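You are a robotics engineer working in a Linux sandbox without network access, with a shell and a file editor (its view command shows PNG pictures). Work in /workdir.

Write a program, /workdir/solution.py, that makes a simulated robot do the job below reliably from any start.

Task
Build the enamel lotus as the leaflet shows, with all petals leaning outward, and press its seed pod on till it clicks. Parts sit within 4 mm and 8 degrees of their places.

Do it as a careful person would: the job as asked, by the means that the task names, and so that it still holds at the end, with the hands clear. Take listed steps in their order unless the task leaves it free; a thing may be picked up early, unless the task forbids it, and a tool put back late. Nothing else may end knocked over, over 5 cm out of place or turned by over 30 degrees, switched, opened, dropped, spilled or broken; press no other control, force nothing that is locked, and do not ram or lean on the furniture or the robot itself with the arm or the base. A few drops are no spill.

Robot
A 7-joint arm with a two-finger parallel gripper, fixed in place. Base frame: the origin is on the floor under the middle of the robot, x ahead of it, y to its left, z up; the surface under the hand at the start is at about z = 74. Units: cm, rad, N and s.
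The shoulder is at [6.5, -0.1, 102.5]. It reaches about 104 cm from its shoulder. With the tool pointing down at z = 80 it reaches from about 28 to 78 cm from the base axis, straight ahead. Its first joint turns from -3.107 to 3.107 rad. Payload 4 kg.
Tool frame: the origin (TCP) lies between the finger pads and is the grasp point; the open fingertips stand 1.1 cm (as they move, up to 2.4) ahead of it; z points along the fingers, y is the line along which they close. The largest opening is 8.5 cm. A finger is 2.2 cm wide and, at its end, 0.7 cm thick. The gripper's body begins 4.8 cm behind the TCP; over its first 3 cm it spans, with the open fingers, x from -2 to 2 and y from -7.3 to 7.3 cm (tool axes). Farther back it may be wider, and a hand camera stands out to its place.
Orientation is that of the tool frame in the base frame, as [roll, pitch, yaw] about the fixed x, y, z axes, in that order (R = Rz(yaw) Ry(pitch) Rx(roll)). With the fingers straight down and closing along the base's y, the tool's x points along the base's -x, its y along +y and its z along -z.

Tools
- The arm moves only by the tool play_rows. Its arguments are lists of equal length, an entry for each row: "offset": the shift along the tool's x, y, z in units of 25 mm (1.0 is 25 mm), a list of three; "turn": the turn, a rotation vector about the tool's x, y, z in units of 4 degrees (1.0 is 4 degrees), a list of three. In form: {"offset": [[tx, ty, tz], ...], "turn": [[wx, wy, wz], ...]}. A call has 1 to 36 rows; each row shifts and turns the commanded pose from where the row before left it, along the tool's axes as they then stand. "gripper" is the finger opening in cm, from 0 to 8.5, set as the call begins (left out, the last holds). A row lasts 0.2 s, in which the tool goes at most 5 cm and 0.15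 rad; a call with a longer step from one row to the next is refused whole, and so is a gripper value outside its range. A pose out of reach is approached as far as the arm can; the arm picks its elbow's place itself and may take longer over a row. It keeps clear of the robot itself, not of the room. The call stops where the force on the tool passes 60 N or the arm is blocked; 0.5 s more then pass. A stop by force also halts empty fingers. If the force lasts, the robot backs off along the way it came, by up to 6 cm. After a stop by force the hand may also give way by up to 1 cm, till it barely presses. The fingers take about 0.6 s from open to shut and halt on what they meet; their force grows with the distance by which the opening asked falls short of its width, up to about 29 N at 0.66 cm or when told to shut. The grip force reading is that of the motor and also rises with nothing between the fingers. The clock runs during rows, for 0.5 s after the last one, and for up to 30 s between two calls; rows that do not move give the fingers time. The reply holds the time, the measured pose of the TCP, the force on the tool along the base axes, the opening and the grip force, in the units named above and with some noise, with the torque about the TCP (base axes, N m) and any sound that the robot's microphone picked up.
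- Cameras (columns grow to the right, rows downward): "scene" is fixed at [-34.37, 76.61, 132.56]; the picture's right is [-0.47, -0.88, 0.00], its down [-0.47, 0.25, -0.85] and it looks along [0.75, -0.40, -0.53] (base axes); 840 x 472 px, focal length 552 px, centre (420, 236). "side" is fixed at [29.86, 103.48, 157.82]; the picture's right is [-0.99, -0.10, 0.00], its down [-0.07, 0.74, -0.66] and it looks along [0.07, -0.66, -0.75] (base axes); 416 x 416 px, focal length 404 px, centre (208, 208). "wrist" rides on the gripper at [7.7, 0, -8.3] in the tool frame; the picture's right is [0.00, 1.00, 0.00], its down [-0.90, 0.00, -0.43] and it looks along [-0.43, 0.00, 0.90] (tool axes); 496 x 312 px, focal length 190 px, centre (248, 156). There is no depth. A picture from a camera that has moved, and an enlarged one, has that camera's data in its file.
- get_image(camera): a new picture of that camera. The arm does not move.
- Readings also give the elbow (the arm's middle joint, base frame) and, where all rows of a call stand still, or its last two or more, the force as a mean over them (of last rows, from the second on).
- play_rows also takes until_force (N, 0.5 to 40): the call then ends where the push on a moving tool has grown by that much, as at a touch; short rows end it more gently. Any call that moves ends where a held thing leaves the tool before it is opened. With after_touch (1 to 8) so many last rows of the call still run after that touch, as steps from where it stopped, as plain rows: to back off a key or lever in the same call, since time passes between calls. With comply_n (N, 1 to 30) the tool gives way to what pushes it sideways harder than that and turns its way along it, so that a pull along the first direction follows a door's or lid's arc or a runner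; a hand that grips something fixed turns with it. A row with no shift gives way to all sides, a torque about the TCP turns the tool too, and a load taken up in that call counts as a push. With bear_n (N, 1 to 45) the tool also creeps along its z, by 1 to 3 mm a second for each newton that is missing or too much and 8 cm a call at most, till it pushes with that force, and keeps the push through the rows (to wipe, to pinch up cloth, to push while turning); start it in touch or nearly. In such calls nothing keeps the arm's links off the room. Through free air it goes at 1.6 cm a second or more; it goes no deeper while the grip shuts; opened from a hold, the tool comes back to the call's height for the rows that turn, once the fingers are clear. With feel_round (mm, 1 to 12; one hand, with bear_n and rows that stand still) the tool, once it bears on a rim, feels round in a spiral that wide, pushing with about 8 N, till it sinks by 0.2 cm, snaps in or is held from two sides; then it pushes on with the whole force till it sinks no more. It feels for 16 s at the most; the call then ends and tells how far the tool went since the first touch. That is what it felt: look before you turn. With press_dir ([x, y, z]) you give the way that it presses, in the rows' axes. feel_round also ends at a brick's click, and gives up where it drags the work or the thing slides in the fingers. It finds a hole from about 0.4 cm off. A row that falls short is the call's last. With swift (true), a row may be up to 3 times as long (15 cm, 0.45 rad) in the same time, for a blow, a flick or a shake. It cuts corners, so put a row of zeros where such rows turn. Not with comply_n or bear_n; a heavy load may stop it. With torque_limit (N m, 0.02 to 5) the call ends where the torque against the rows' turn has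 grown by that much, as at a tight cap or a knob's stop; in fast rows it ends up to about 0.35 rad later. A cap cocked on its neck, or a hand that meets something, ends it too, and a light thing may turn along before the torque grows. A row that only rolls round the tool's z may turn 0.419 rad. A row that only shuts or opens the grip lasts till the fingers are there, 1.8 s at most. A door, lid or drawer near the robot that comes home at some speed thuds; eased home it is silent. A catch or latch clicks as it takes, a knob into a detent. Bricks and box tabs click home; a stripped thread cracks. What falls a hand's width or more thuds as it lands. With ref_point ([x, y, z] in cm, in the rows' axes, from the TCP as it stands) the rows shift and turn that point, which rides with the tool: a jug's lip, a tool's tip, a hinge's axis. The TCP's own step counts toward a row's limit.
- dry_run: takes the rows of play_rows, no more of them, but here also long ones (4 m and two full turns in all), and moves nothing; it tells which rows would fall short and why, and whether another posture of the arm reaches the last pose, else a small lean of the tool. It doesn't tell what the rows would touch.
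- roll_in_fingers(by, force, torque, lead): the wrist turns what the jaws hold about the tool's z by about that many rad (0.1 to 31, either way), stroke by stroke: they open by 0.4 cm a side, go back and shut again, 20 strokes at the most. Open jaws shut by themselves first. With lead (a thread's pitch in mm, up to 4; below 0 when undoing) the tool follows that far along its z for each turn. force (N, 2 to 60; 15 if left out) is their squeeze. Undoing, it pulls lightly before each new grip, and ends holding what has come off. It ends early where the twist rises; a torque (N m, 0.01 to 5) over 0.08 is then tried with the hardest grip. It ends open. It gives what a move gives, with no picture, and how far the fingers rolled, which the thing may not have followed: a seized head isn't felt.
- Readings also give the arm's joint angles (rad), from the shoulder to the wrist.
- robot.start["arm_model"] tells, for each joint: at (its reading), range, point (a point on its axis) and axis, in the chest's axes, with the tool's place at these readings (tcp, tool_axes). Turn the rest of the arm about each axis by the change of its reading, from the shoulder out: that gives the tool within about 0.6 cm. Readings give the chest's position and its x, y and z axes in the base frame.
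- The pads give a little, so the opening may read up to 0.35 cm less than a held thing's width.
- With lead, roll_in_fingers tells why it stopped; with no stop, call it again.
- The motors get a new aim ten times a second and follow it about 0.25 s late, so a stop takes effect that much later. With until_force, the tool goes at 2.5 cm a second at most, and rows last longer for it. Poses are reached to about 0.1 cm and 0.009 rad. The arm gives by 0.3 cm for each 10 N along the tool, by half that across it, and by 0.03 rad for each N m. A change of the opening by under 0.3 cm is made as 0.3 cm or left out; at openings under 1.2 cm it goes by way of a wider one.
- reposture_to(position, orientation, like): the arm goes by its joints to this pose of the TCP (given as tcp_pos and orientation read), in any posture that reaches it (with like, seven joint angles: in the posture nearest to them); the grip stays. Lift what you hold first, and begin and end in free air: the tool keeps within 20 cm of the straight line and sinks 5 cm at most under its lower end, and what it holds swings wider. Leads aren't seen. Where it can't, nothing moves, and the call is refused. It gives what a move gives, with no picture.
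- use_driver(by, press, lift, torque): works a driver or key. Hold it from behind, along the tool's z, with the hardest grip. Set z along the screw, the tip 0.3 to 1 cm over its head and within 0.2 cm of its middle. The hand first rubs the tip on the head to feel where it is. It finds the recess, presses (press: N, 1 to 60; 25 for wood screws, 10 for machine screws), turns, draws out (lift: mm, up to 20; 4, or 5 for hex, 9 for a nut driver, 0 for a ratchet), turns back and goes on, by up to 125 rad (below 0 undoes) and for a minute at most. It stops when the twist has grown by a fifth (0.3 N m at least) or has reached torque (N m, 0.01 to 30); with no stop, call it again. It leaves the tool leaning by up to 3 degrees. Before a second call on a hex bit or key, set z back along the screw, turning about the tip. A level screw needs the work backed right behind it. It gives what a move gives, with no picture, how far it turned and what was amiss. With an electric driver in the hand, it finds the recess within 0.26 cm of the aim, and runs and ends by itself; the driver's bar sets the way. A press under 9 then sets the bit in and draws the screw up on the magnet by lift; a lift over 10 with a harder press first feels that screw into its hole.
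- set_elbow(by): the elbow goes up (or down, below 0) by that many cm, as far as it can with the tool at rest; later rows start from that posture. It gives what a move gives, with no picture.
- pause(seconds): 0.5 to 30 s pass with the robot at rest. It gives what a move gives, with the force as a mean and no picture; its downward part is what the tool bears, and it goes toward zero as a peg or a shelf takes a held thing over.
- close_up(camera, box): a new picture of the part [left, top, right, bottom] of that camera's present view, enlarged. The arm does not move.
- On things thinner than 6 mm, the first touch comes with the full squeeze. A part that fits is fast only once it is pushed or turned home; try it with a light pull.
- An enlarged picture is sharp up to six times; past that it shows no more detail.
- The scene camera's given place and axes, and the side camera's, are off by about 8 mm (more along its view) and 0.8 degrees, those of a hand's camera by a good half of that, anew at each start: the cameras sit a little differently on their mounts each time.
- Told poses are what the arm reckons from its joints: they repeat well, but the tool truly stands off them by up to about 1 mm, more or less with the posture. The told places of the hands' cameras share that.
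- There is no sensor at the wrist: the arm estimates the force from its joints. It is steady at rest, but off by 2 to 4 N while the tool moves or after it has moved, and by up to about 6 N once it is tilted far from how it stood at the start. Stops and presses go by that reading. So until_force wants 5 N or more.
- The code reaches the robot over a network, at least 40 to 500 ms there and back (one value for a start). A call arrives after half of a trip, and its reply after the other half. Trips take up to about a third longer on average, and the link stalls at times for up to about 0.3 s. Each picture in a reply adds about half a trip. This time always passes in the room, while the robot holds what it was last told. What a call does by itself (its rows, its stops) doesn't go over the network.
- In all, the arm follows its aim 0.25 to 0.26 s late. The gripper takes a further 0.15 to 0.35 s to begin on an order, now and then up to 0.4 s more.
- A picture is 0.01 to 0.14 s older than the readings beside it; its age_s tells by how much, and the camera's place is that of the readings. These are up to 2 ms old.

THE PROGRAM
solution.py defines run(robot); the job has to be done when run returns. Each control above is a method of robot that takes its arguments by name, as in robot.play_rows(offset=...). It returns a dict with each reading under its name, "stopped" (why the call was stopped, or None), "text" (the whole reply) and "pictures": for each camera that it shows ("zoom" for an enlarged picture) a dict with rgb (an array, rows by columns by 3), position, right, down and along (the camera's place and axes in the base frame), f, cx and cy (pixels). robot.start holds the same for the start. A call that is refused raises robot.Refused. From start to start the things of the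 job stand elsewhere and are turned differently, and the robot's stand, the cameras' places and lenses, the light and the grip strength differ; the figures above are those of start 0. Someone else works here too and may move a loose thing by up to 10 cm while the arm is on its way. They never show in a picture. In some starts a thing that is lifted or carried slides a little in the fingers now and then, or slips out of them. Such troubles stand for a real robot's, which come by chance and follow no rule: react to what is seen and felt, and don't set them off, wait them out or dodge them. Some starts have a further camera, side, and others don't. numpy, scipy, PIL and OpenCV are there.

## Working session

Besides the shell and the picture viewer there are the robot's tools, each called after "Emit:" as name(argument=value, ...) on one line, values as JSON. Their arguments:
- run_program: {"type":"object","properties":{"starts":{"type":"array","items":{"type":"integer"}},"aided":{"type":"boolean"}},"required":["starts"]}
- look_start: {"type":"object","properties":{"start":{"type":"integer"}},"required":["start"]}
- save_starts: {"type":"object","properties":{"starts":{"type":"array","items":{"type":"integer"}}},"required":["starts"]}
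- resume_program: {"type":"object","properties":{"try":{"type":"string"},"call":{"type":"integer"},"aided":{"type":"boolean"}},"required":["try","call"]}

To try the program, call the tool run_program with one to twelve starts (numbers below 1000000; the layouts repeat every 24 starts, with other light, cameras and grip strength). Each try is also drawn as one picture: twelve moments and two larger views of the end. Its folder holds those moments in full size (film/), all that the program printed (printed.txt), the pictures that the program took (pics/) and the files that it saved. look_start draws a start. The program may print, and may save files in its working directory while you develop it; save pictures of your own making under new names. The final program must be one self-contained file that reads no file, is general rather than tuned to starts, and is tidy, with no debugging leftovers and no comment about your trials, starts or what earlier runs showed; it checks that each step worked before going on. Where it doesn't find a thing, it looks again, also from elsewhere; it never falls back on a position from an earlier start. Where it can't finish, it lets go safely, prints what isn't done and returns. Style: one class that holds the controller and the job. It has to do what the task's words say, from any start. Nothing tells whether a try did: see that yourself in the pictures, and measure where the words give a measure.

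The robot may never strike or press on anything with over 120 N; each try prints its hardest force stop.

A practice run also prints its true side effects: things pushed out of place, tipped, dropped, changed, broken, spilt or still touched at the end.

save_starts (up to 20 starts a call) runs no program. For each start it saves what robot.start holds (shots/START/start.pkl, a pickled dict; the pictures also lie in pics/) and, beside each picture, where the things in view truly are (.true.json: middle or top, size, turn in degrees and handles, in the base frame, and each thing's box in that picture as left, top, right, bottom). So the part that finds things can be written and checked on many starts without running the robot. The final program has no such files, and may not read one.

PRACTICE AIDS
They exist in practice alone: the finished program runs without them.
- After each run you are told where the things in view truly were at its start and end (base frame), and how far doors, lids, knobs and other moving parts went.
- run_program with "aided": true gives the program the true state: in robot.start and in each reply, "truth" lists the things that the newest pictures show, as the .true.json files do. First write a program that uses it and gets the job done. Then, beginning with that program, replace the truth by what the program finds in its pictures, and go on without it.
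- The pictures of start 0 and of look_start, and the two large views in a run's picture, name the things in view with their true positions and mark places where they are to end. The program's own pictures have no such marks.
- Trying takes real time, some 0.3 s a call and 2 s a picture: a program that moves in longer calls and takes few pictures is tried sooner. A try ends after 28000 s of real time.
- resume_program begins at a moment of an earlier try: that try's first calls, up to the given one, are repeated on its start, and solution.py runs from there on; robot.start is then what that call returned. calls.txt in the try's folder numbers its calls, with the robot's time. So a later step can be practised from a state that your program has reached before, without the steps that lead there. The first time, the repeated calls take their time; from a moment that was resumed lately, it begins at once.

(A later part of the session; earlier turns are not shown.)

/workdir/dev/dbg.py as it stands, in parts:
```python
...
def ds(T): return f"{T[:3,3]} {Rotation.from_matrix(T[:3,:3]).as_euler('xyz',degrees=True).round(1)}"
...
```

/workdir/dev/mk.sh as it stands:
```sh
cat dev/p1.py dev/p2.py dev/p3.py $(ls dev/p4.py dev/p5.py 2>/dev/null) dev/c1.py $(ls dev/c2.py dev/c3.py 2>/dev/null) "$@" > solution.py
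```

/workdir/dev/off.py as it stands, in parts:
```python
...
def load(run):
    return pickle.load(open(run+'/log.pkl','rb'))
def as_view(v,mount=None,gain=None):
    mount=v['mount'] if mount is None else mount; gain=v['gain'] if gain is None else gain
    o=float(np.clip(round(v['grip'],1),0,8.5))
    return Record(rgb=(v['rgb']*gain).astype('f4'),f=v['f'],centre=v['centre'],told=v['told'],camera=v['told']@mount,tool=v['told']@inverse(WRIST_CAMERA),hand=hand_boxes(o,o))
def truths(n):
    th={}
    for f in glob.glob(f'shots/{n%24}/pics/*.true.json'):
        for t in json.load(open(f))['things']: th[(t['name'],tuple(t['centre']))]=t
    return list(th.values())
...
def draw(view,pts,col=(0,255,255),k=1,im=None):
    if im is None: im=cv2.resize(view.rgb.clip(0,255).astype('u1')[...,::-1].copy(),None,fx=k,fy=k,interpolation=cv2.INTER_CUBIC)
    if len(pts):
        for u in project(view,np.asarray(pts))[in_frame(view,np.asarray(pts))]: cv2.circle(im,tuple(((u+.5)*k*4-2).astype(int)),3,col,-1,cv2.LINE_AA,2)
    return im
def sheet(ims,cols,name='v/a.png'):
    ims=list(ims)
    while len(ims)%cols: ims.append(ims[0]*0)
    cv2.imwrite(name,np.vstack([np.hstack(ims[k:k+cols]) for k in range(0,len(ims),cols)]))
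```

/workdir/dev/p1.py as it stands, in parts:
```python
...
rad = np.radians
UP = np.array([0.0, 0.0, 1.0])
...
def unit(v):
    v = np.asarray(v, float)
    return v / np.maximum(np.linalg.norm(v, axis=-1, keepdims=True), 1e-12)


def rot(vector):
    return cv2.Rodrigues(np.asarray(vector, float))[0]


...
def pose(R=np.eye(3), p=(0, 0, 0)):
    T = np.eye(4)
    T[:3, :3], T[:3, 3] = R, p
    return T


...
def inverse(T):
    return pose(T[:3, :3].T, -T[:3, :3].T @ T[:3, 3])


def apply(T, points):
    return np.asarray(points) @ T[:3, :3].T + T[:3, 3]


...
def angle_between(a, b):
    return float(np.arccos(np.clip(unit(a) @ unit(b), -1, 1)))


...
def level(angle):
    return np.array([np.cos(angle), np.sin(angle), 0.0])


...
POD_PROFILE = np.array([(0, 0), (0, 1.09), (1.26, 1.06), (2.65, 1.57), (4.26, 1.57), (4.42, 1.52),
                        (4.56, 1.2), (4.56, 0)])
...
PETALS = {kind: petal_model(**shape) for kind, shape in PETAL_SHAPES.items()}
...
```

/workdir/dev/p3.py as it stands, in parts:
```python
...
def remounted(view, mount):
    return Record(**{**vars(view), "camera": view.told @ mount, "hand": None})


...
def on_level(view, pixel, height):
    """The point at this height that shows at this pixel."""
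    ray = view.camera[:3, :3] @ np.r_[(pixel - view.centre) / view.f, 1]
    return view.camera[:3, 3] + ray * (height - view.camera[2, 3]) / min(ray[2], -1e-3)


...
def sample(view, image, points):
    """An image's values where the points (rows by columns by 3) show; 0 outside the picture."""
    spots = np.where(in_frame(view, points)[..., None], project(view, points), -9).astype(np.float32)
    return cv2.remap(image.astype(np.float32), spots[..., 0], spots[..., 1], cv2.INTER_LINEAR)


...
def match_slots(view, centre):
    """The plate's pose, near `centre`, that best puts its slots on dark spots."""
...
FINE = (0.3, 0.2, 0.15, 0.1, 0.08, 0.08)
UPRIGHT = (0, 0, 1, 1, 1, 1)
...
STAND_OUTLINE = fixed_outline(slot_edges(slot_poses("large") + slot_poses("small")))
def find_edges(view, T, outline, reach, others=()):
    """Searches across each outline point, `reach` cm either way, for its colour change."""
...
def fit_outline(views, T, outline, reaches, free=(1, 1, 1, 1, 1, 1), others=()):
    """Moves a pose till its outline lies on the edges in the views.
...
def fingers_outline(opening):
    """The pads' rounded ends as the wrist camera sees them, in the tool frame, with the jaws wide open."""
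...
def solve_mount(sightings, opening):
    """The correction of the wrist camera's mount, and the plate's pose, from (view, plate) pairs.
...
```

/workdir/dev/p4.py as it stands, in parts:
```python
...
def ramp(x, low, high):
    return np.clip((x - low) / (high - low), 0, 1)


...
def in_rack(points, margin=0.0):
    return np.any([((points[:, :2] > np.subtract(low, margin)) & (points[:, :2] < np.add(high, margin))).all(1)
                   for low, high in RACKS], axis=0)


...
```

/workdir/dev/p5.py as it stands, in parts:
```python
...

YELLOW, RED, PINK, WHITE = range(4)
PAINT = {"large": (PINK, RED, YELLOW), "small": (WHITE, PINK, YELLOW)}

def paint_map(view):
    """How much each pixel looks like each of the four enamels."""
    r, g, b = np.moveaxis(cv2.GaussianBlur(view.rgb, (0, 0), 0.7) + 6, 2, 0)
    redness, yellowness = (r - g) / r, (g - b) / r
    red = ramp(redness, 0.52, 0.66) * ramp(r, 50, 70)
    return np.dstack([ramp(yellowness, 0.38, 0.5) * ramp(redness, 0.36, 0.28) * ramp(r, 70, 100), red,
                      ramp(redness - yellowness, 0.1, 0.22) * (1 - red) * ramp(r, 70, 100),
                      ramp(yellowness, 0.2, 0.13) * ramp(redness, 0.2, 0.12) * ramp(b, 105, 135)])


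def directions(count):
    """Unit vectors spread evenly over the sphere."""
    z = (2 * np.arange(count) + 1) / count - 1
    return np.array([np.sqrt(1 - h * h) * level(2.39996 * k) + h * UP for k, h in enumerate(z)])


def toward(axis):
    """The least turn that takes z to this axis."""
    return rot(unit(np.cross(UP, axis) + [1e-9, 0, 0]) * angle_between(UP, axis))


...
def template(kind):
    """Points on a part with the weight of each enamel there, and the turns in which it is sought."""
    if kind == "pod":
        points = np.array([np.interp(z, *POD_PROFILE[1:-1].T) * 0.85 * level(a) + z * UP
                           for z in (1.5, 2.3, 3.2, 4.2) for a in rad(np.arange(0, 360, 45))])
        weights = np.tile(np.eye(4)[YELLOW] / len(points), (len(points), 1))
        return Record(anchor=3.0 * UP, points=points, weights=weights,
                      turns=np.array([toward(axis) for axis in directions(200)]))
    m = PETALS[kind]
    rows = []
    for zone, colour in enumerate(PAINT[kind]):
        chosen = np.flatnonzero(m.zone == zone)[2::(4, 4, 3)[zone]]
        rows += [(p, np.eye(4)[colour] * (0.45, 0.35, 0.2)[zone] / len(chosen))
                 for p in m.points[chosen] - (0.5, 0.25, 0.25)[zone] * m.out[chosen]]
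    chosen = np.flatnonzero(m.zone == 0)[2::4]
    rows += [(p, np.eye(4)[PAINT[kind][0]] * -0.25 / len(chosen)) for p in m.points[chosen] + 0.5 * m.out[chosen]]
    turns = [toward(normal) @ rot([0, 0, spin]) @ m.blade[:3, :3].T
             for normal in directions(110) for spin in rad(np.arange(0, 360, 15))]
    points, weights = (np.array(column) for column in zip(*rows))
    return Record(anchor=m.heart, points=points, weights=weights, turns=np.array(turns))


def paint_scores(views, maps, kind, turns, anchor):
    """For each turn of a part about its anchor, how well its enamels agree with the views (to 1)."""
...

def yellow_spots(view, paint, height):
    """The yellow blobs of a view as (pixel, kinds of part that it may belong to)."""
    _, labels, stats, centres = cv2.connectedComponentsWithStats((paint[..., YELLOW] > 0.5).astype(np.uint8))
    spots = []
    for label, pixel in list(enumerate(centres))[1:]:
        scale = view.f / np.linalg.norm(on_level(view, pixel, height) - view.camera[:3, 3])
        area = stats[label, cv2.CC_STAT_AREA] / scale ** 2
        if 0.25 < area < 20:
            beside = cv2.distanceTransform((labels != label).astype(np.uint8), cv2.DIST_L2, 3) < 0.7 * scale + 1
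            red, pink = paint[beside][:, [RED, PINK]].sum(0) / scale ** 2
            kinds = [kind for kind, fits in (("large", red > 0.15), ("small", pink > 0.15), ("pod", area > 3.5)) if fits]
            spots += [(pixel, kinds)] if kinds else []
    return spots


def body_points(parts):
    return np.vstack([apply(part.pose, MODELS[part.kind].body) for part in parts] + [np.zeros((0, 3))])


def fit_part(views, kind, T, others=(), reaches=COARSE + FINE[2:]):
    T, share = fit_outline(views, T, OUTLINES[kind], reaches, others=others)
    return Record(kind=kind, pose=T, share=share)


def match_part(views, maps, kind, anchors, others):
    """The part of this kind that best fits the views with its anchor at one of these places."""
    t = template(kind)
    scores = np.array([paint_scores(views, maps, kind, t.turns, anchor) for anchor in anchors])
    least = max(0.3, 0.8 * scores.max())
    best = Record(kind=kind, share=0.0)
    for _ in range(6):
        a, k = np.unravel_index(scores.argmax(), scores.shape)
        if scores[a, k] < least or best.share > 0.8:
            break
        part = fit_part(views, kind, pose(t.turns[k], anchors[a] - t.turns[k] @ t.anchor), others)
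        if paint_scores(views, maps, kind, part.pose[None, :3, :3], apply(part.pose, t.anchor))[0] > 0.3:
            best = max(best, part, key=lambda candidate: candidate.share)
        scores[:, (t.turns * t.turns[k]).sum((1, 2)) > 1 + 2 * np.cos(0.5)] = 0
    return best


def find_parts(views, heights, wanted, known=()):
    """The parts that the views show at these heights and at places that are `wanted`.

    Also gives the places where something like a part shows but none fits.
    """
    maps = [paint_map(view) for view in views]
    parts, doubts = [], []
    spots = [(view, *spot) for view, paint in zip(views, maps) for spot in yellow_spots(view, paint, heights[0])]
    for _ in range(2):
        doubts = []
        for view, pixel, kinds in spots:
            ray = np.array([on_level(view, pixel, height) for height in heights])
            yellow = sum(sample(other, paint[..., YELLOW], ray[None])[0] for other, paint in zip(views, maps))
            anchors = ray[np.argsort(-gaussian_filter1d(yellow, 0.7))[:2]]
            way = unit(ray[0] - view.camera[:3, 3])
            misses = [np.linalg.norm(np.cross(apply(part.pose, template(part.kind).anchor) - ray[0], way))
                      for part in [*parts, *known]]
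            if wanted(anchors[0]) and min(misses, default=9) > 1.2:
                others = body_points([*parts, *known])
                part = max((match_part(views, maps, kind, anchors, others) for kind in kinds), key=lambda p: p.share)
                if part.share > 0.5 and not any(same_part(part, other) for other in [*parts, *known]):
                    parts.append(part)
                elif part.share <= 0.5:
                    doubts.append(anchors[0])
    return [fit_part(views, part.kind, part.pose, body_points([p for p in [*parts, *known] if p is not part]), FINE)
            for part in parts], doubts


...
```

View /workdir/v/a.png

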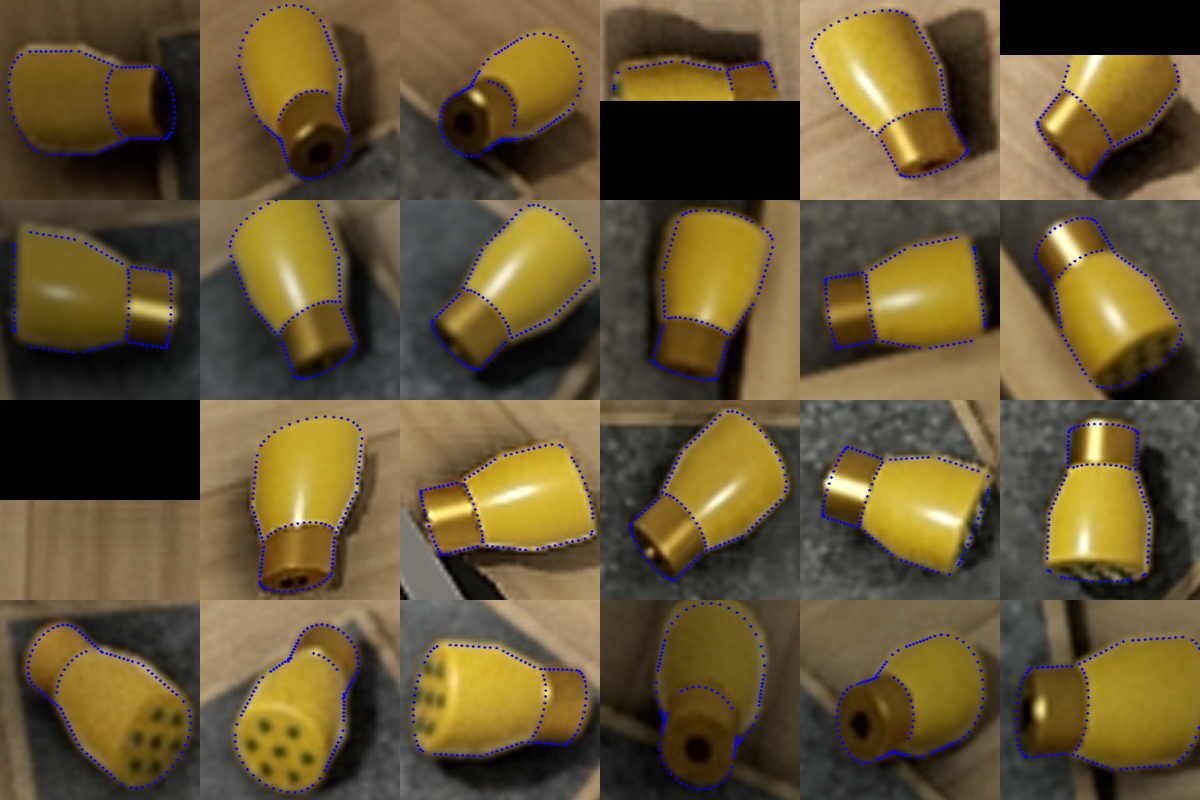

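```bash
cd /workdir && python - <<'EOF'
s=open('dev/p5.py').read()
s=s.replace("YELLOW, RED, PINK, WHITE = range(4)","YELLOW, RED, PINK, WHITE, GOLDEN = np.eye(5)")
a=s.index('def paint_map'); b=s.index('def directions')
s=s[:a]+'''def paint_map(view):
    """How much each pixel looks like each of the four enamels, and like yellow enamel or brass."""
    r, g, b = np.moveaxis(cv2.GaussianBlur(view.rgb, (0, 0), 0.7) + 6, 2, 0)
    redness, yellowness, lit = (r - g) / r, (g - b) / r, ramp(r, 55, 85)
    red, golden = ramp(redness, 0.52, 0.66), ramp(yellowness, 0.36, 0.46)
    white = ramp(yellowness, 0.2, 0.13) * ramp(redness, 0.2, 0.12) * ramp(b, 105, 135)
    return lit[..., None] * np.dstack([golden * ramp(yellowness, 0.38, 0.5) * ramp(redness, 0.34, 0.26), red,
                                       ramp(redness - yellowness, 0.1, 0.22) * (1 - red), white, golden])


'''+s[b:]
s=s.replace('''        points = np.array([np.interp(z, *POD_PROFILE[1:-1].T) * 0.85 * level(a) + z * UP
                           for z in (1.5, 2.3, 3.2, 4.2) for a in rad(np.arange(0, 360, 45))])
        weights = np.tile(np.eye(4)[YELLOW] / len(points), (len(points), 1))
        return Record(anchor=3.0 * UP, points=points, weights=weights,
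''','''        points = np.array([np.interp(z, *POD_PROFILE[1:-1].T) * 0.85 * level(a) + z * UP
                           for z in (0.1, 0.6, 2.6, 4.3) for a in rad(np.arange(0, 360, 45))])
        return Record(anchor=2.55 * UP, points=points, weights=np.tile(GOLDEN / len(points), (len(points), 1)),
''')
s=s.replace("np.eye(4)[colour]","colour").replace("np.eye(4)[PAINT[kind][0]]","PAINT[kind][0]")
a=s.index('def yellow_spots'); b=s.index('def body_points')
s=s[:a]+'''def likely_spots(view, paint, height):
    """The pixels of a view where a petal's heart or the pod may show, as (pixel, kinds, picture of the spots)."""
    def scale_at(pixel):
        return view.f / np.linalg.norm(on_level(view, pixel, height) - view.camera[:3, 3])

    def blobs(mask):
        _, labels, stats, centres = cv2.connectedComponentsWithStats(mask.astype(np.uint8))
        return [(pixel, stats[k, cv2.CC_STAT_AREA] / scale_at(pixel) ** 2, labels == k)
                for k, pixel in enumerate(centres) if k and stats[k, cv2.CC_STAT_AREA] > 0.25 * scale_at(pixel) ** 2]

    spots = []
    for pixel, area, mask in blobs(paint @ YELLOW > 0.5):
        beside = cv2.distanceTransform((~mask).astype(np.uint8), cv2.DIST_L2, 3) < 0.7 * scale_at(pixel) + 1
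        painted = paint[beside].sum(0) / scale_at(pixel) ** 2
        kinds = [kind for kind in PETALS if painted @ PAINT[kind][1] > 0.15]
        spots += [(pixel, kinds)] if kinds and area < 8 else []
    size = int(scale_at(np.array(paint.shape[1::-1]) / 2)) | 1
    disc = cv2.getStructuringElement(cv2.MORPH_ELLIPSE, (size, size))
    solid = cv2.morphologyEx(cv2.medianBlur((paint @ GOLDEN > 0.5).astype(np.uint8), size), cv2.MORPH_OPEN, disc)
    return spots + [(pixel, ["pod"]) for pixel, area, _ in blobs(solid) if 5.5 < area < 25]


'''+s[b:]
s=s.replace("as (pixel, kinds, picture of the spots)","as (pixel, kinds)")
s=s.replace("yellow_spots(","likely_spots(")
s=s.replace('''            yellow = sum(sample(other, paint[..., YELLOW], ray[None])[0] for other, paint in zip(views, maps))
            anchors = ray[np.argsort(-gaussian_filter1d(yellow, 0.7))[:2]]
''','''            ball = directions(20)[:, None] * (1.5 if kinds == ["pod"] else 0.35)
            yellow = sum(sample(other, paint @ YELLOW, ray + ball).sum(0) for other, paint in zip(views, maps))
            anchors = ray[np.argsort(-yellow)[:2]]
''')
s=s.replace("max(0.3, 0.8 * scores.max())","max(0.3, 0.75 * scores.max())")
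open('dev/p5.py','w').write(s)
EOF
python dev/t5.py
```

```text
0 l0.83 l0.87 l0.82 l0.73 l0.84 d0 5s | s0.76 s0.79 s0.69 s0.87 s0.76 d3 6s COUNT 10
1 l0.74 l0.79 l0.83 l0.79 l0.76 d0 5s | s0.76 s0.52 s0.60 s0.75 s0.78 p0.82 d0 3s 
2 l0.80 l0.73 l0.69 l0.76 l0.77 d0 5s | s0.64 s0.72 s0.63 s0.77 s0.66 d3 5s COUNT 10
3 l0.77 l0.84 l0.81 l0.83 l0.74 d0 3s | s0.71 s0.56 s0.64 s0.76 s0.83 p0.72 d0 3s 
4 l0.91 l0.91 l0.89 l0.90 l0.90 d2 4s | s0.82 s0.89 s0.87 s0.87 s0.85 p0.82 d0 2s 
5 l0.73 l0.66 l0.81 l0.64 l0.68 d1 5s | s0.76 s0.69 s0.67 s0.74 s0.75 d3 6s COUNT 10
6 l0.88 l0.85 l0.86 l0.89 l0.87 d0 4s | s0.80!25 s0.86 s0.82 s0.95 s0.96!50 p0.74!-59 d0 1s 
7 l0.75 l0.74 l0.75 l0.78 l0.75 d0 8s | s0.84 s0.65 s0.82 s0.79 s0.82 d3 5s COUNT 10
8 l0.86 l0.75 l0.85 l0.74 l0.73 d0 6s | s0.69 s0.72 s0.66 s0.72 s0.61 d3 6s COUNT 10
9 l0.81 l0.76 l0.76 l0.79 l0.74 d0 5s | s0.80 s0.84 s0.82 s0.74 s0.82 d3 5s COUNT 10
10 l0.72 l0.81 l0.87 l0.92 l0.91 d0 4s | s0.81 s0.88 s0.82 s0.91 s0.91 p0.74 d0 2s 
11 l0.80 l0.72 l0.85 l0.80 l0.84 d1 5s | s0.79 s0.71 s0.77 s0.80 s0.84 d3 6s COUNT 10
12 l0.85 l0.86 l0.82 l0.85 l0.83 d0 4s | s0.58 s0.77 s0.59 s0.83 p0.70 s0.68 d0 3s 
13 l0.88 l0.88 l0.81 l0.85 l0.82 d0 4s | s0.91 s0.84 s0.80 s0.86 s0.82 p0.57!-56 d0 2s 
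14 l0.85 l0.87 l0.89 l0.87 l0.88 d0 5s | s0.76 s0.83 s0.82 s0.82 s0.84 d3 7s COUNT 10
15 l0.86 l0.91 l0.73 l0.82 l0.86 d0 4s | s0.69 s0.64 s0.73 s0.61 s0.74 d3 9s COUNT 10
16 l0.82 l0.83 l0.77 l0.77 l0.78 d0 6s | s0.80 s0.71 s0.85 s0.75 s0.87 p0.74 d0 3s 
17 l0.80 l0.81 l0.79 l0.71 l0.83 d0 4s | s0.74 s0.80 s0.77 s0.75 s0.85 p0.72 d0 3s 
18 l0.73 l0.78 l0.83 l0.74 l0.89 d0 4s | s0.71 s0.81 s0.75 p0.66 s0.64 s0.86 d0 4s 
19 l0.73 l0.78 l0.70 l0.77 l0.82 d0 5s | s0.61 s0.80 s0.59 s0.77 s0.80 d3 6s COUNT 10
```

```bash
cd /workdir && cat > dev/t6.py <<'EOF'
exec(open('dev/off.py').read())
def rundir(n): return f'runs/015_start{n}' if n<10 else f'runs/016_start{n}'
for n in (0,2,7,8,13):
    L=load(rundir(n)); t=[t for t in truths(n) if 'pod' in t['name']][0]
    V=[as_view(v) for v in L['views'] if v['tag']=='zone1']; M=[paint_map(v) for v in V]
    c=np.array(t['centre'])
    best=max((fit_part(V,'pod',pose(toward(a),c-2.28*a)) for a in [rot([0,0,y])@rot([0,rad(t['tilt']),0])@UP for y in np.arange(0,6.28,.8)]),key=lambda p:p.share)
    A=apply(best.pose,2.55*UP)
    for view,m in zip(V,M):
        for px,k in likely_spots(view,m,74.3):
            if k==['pod']:
                ray=np.array([on_level(view,px,h) for h in 74+np.arange(.3,6,.5)]); ball=directions(20)[:,None]*1.5
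                y=sum(sample(o,p@YELLOW,ray+ball).sum(0) for o,p in zip(V,M)); a=ray[y.argmax()]
                if np.linalg.norm(a-A)<5:
                    sc=paint_scores(V,M,'pod',template('pod').turns,a); R=template('pod').turns[sc.argmax()]
                    p=fit_part(V,'pod',pose(R,a-R@(2.55*UP)))
                    print(n,a-A,sc.max().round(2),sc.min().round(2),round(np.degrees(angle_between(R[:,2],best.pose[:3,2]))),round(p.share,2),round(best.share,2))
EOF
python dev/t6.py
```

```text
0 [-0.31  0.07  0.81] 0.92 0.24 86 0.36 0.69
0 [ 0.16  0.06 -0.19] 0.92 0.27 97 0.35 0.69
0 [ 0.03  0.41 -0.19] 0.95 0.27 86 0.49 0.69
2 [0.37 0.07 0.14] 0.86 0.27 143 0.5 0.65
2 [0.56 0.31 0.14] 0.89 0.27 143 0.39 0.65
2 [0.73 0.47 0.14] 0.88 0.27 37 0.32 0.65
7 [ 0.11 -0.07  0.14] 0.83 0.23 109 0.37 0.67
7 [0.28 0.1  0.14] 0.84 0.23 109 0.41 0.67
7 [ 0.2  -0.    0.14] 0.84 0.24 109 0.37 0.67
8 [ 0.05 -0.22  0.03] 0.9 0.23 118 0.33 0.72
8 [ 0.13 -0.17 -0.47] 0.94 0.2 118 0.33 0.72
8 [-0.08 -0.09  0.03] 0.89 0.22 118 0.33 0.72
13 [ 0.02 -0.42 -0.18] 0.9 0.23 70 0.56 0.71
13 [-0.12 -0.    0.32] 0.91 0.22 70 0.56 0.71
13 [0.02 0.16 0.32] 0.89 0.22 82 0.57 0.71
```

```bash
cd /workdir && python - <<'EOF'
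s=open('dev/p5.py').read()
s=s.replace('''        return Record(anchor=2.55 * UP, points=points, weights=np.tile(GOLDEN / len(points), (len(points), 1)),
                      turns=np.array([toward(axis) for axis in directions(200)]))''','''        axes = [UP, -UP] + [level(a) + rise * UP for a in rad(np.arange(0, 360, 15)) for rise in (-0.25, 0.2)]
        return Record(anchor=2.55 * UP, points=points, weights=np.tile(GOLDEN / len(points), (len(points), 1)),
                      turns=np.array([toward(unit(axis)) for axis in axes]))''')
s=s.replace("for _ in range(6):","for _ in range(8):").replace("1 + 2 * np.cos(0.5)","1 + 2 * np.cos(0.55)")
s=s.replace("(t.turns * t.turns[k]).sum((1, 2))","(t.turns * t.turns[k]).sum((1, 2))")
open('dev/p5.py','w').write(s)
EOF
python dev/t5.py | cut -d'|' -f2
```

```text
 s0.76 s0.79 s0.69 s0.87 p0.69 s0.76 d0 4s 
 s0.76 s0.52 s0.60 s0.75 s0.78 p0.82 d0 3s 
 s0.64 s0.72 s0.63 s0.77 s0.66 p0.65 d0 3s 
 s0.71 s0.56 s0.64 s0.76 s0.83 p0.72 d0 3s 
 s0.82 s0.89 s0.87 s0.87 s0.85 p0.83 d0 2s 
 s0.76 s0.69 s0.67 s0.74 s0.75 p0.67 d0 4s 
 s0.80!25 s0.86 s0.82 s0.95 s0.96!50 p0.90!7 d0 1s 
 s0.84 s0.65 s0.82 s0.79 s0.82 p0.67 d0 4s 
 s0.69 s0.72 s0.66 s0.72 s0.61 p0.72 d0 4s 
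 s0.79 s0.84 s0.82 s0.74 p0.54!-7 s0.82 d0 4s 
 s0.81 s0.88 s0.82 s0.91 s0.91 p0.73 d0 2s 
 s0.79 s0.71 s0.77 s0.80 s0.84 p0.72 d0 4s 
 s0.58 s0.77 s0.59 s0.83 p0.70 s0.68 d0 4s 
 s0.91 s0.84 s0.80 s0.86 s0.82 p0.71 d0 2s 
 s0.76 s0.83 s0.82 s0.82 s0.84 p0.58 d0 2s 
 s0.69 s0.64 s0.73 s0.61 s0.74 p0.62 d0 4s 
 s0.80 s0.71 s0.85 s0.75 s0.87 p0.74 d0 3s 
 s0.74 s0.80 s0.77 s0.75 s0.85 p0.72 d0 3s 
 s0.71 s0.81 s0.75 p0.67 s0.64 s0.86 d0 3s 
 s0.62 s0.80 s0.59 s0.77 s0.80 p0.73 d0 3s 
```

```bash
cd /workdir && cat > /tmp/t.py <<'EOF'
exec(open('dev/off.py').read())
A=pickle.load(open('dev/parts.pkl','rb'))
def rundir(n): return f'runs/015_start{n}' if n<10 else f'runs/016_start{n}'
for n,P in A.items():
    L=load(rundir(n)); o=[]
    def ground(p):
        for B in L['boards']:
            q=apply(inverse(B),p)
            if abs(q[:2]).max()<12: return B[2,3]+(2.5 if in_rack(q[None])[0] else .9)
        return B[2,3]
    for p in P:
        R=p.pose[:3,:3]
        if p.kind=='pod': o.append('pod%d'%np.degrees(angle_between(R[:,2],UP))); continue
        m=PETALS[p.kind]; w=apply(p.pose,m.waist+np.outer([1,-1],[0,m.width/2,0])); h=sorted(x[2]-ground(x) for x in w)
        o.append('%s%d/%d/%.1f'%(p.kind[0],np.degrees(np.arctan2(-R[2,0],R[2,2])),abs(np.degrees(np.arcsin(R[2,1]))),h[0]))
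    print(n,' '.join(o))
EOF
python /tmp/t.py
```

```text
0 l51/2/0.9 l49/17/0.4 l63/2/1.4 l59/27/0.4 l51/28/0.2 s67/0/0.6 s70/19/0.2 s91/10/0.8 s47/0/1.5 pod80 s0/0/5.2
1 l59/10/1.0 l42/1/0.9 l64/14/1.0 l57/0/1.4 l49/2/1.1 s98/13/1.2 s84/2/1.1 s68/4/0.7 s69/4/0.9 s72/1/1.6 pod77
2 l51/2/0.9 l33/2/2.4 l44/3/0.9 l52/21/0.3 l63/8/1.1 s86/1/1.0 s70/0/0.7 s69/4/0.7 s99/21/1.3 s70/0/0.8 pod96
3 l43/1/0.9 l58/0/1.4 l50/6/1.4 l47/1/1.2 l40/22/0.2 s71/0/0.8 s86/0/1.2 s84/19/0.6 s66/14/0.3 s63/11/1.2 pod81
4 l57/0/1.1 l50/0/1.0 l51/1/0.8 l41/4/1.1 l58/0/1.2 s66/4/0.4 s87/1/1.0 s80/12/0.4 s71/2/0.6 s64/0/0.6 pod78
5 l41/4/0.9 l57/1/1.2 l50/1/1.2 l69/7/1.4 l53/13/0.5 s71/1/0.6 s64/6/0.5 s75/18/0.5 s91/15/1.3 s68/2/0.6 pod79
6 l57/0/1.5 l42/4/1.3 l48/17/0.4 l56/1/1.4 l64/2/1.4 s-171/83/-2.9 s69/1/-0.7 s72/15/-0.0 s69/1/-0.3 s-120/5/-1.2 pod85
7 l41/5/0.9 l57/0/1.6 l48/3/1.0 l58/9/1.2 l53/17/0.5 s71/0/0.9 s67/2/0.8 s71/0/0.9 s69/3/0.8 s80/20/0.6 pod78
8 l50/1/1.2 l42/5/0.7 l31/11/1.5 l51/13/0.7 l59/1/1.3 s69/17/0.4 s60/3/0.7 s74/0/0.6 s64/16/0.2 s88/2/1.0 pod76
9 l51/0/1.1 l55/0/1.4 l50/9/0.7 l41/3/1.3 l53/14/0.5 s56/16/1.7 s94/1/1.5 s93/0/1.6 s70/1/0.9 pod70 s84/8/0.6
10 l56/1/0.8 l52/4/0.4 l50/17/-0.3 l68/1/1.4 l68/0/1.5 s64/1/0.3 s57/9/0.8 s87/18/0.0 s72/0/0.3 s88/0/0.9 pod81
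11 l42/0/1.1 l50/5/0.9 l50/3/0.9 l50/3/1.2 l44/23/0.0 s68/21/0.2 s71/9/0.3 s68/4/0.6 s71/6/0.5 s67/8/0.3 pod79
12 l61/2/1.5 l50/0/1.1 l40/5/0.9 l49/26/0.3 l48/25/0.4 s72/14/0.4 s68/0/0.9 s73/4/0.7 s57/2/1.1 pod80 s1/0/5.4
13 l53/0/1.0 l50/16/0.5 l48/16/0.5 l50/2/1.1 l48/22/1.1 s72/1/0.7 s66/6/0.5 s73/1/0.7 s69/3/0.9 s71/6/1.1 pod81
14 l41/2/1.0 l51/10/0.7 l42/19/0.5 l51/3/1.1 l58/1/1.5 s68/4/0.7 s59/21/0.9 s71/1/0.7 s68/31/0.3 s69/2/0.6 pod74
15 l40/4/1.2 l41/8/1.5 l36/0/2.1 l20/1/0.9 l58/2/0.6 s57/6/0.8 s95/0/1.6 s73/1/0.8 s77/16/0.4 s65/1/1.0 pod81
16 l51/1/1.0 l60/4/0.6 l49/5/0.9 l56/0/0.5 l44/5/2.3 s62/3/0.9 s70/1/0.7 s72/15/0.4 s88/1/1.2 s96/0/1.5 pod79
17 l60/0/1.7 l46/27/0.2 l50/3/1.0 l49/16/0.6 l44/23/0.0 s74/2/0.8 s65/0/0.7 s69/19/0.4 s69/3/0.6 s67/1/0.7 pod71
18 l47/15/0.4 l50/9/0.6 l42/1/0.7 l18/2/1.1 l63/1/1.2 s72/18/0.2 s48/3/1.6 s73/1/0.6 pod78 s1/0/5.1 s71/19/-0.0
19 l52/7/1.4 l51/1/0.9 l55/0/1.3 l51/1/0.9 l42/0/0.8 s87/5/0.9 s69/2/0.6 s86/12/0.4 s72/1/0.4 s43/7/0.6 pod112
```

```bash
cd /workdir
cat > /tmp/t.py <<'EOF'
exec(open('dev/off.py').read())
ims=[]
for run in ('runs/015_start0','runs/015_start4'):
    L=load(run); P=L['plate']
    V=[as_view(v,L['mount']) for v in L['views'] if v['tag']=='cal'][2:]
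    for v in V[:1]+V[2:4]:
        pts=np.vstack([[5.8*level(a) for a in np.arange(0,6.28,.15)],[.4*level(a) for a in np.arange(0,6.28,.6)],[.28*level(a)+1.3*UP for a in np.arange(0,6.28,.6)]])
        ims.append(draw(v,apply(P,pts),(255,0,0),k=2)[60:560,230:760])
sheet(ims,3)
for n in (10,):
    L=load('runs/016_start10'); print(ds(L['plate']),ds(L['mount']))
    V=[as_view(v) for v in L['views'] if v['tag']=='cal']; print(len(V))
    sg=[]
    for w in V[2:]:
        P,s=fit_outline([w],match_slots(w,L['plate'][:3,3]),STAND_OUTLINE,FINE[:3]*2+FINE,UPRIGHT); sg.append((w,P)); print(ds(P),s)
    m,P,miss=solve_mount(sg,8.52); print(ds(m),ds(P),miss)
    for v,_ in sg:
        e=find_edges(remounted(v,m),v.tool,fingers_outline(8.52),.15); print(e and (e.found.sum(),np.median(e.miss[e.found]/e.scale)),end='')
EOF
python /tmp/t.py
```

```text
[37.62 41.35 81.85] [ 0.   0.  66.2] [ 0.11  0.53 -1.24] [-0.2  0.4 -0.4]
8
[37.88 42.08 80.62] [ 0.   0.  65.8] 0.99375
[38.33 41.31 80.57] [ 0.   0.  65.8] 0.99375
[37.9  41.44 80.43] [ 0.   0.  65.8] 1.0
[37.56 41.75 80.45] [ 0.   0.  65.8] 0.98125
[37.75 41.14 80.41] [ 0.   0.  65.7] 0.98125
[37.03 41.75 80.64] [ 0.   0.  65.9] 1.0
[ 0.11  0.53 -1.25] [-0.2  0.4 -0.4] [37.62 41.35 81.85] [ 0.   0.  66.2] 0.014492189764993113
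(np.int64(32), np.float64(-0.0047003405607285225))(np.int64(32), np.float64(-0.005941115374458626))(np.int64(32), np.float64(-0.005265963655303867))(np.int64(32), np.float64(-0.006352137660062787))(np.int64(25), np.float64(-0.007968213648652607))(np.int64(32), np.float64(-0.007071965545670271))
```

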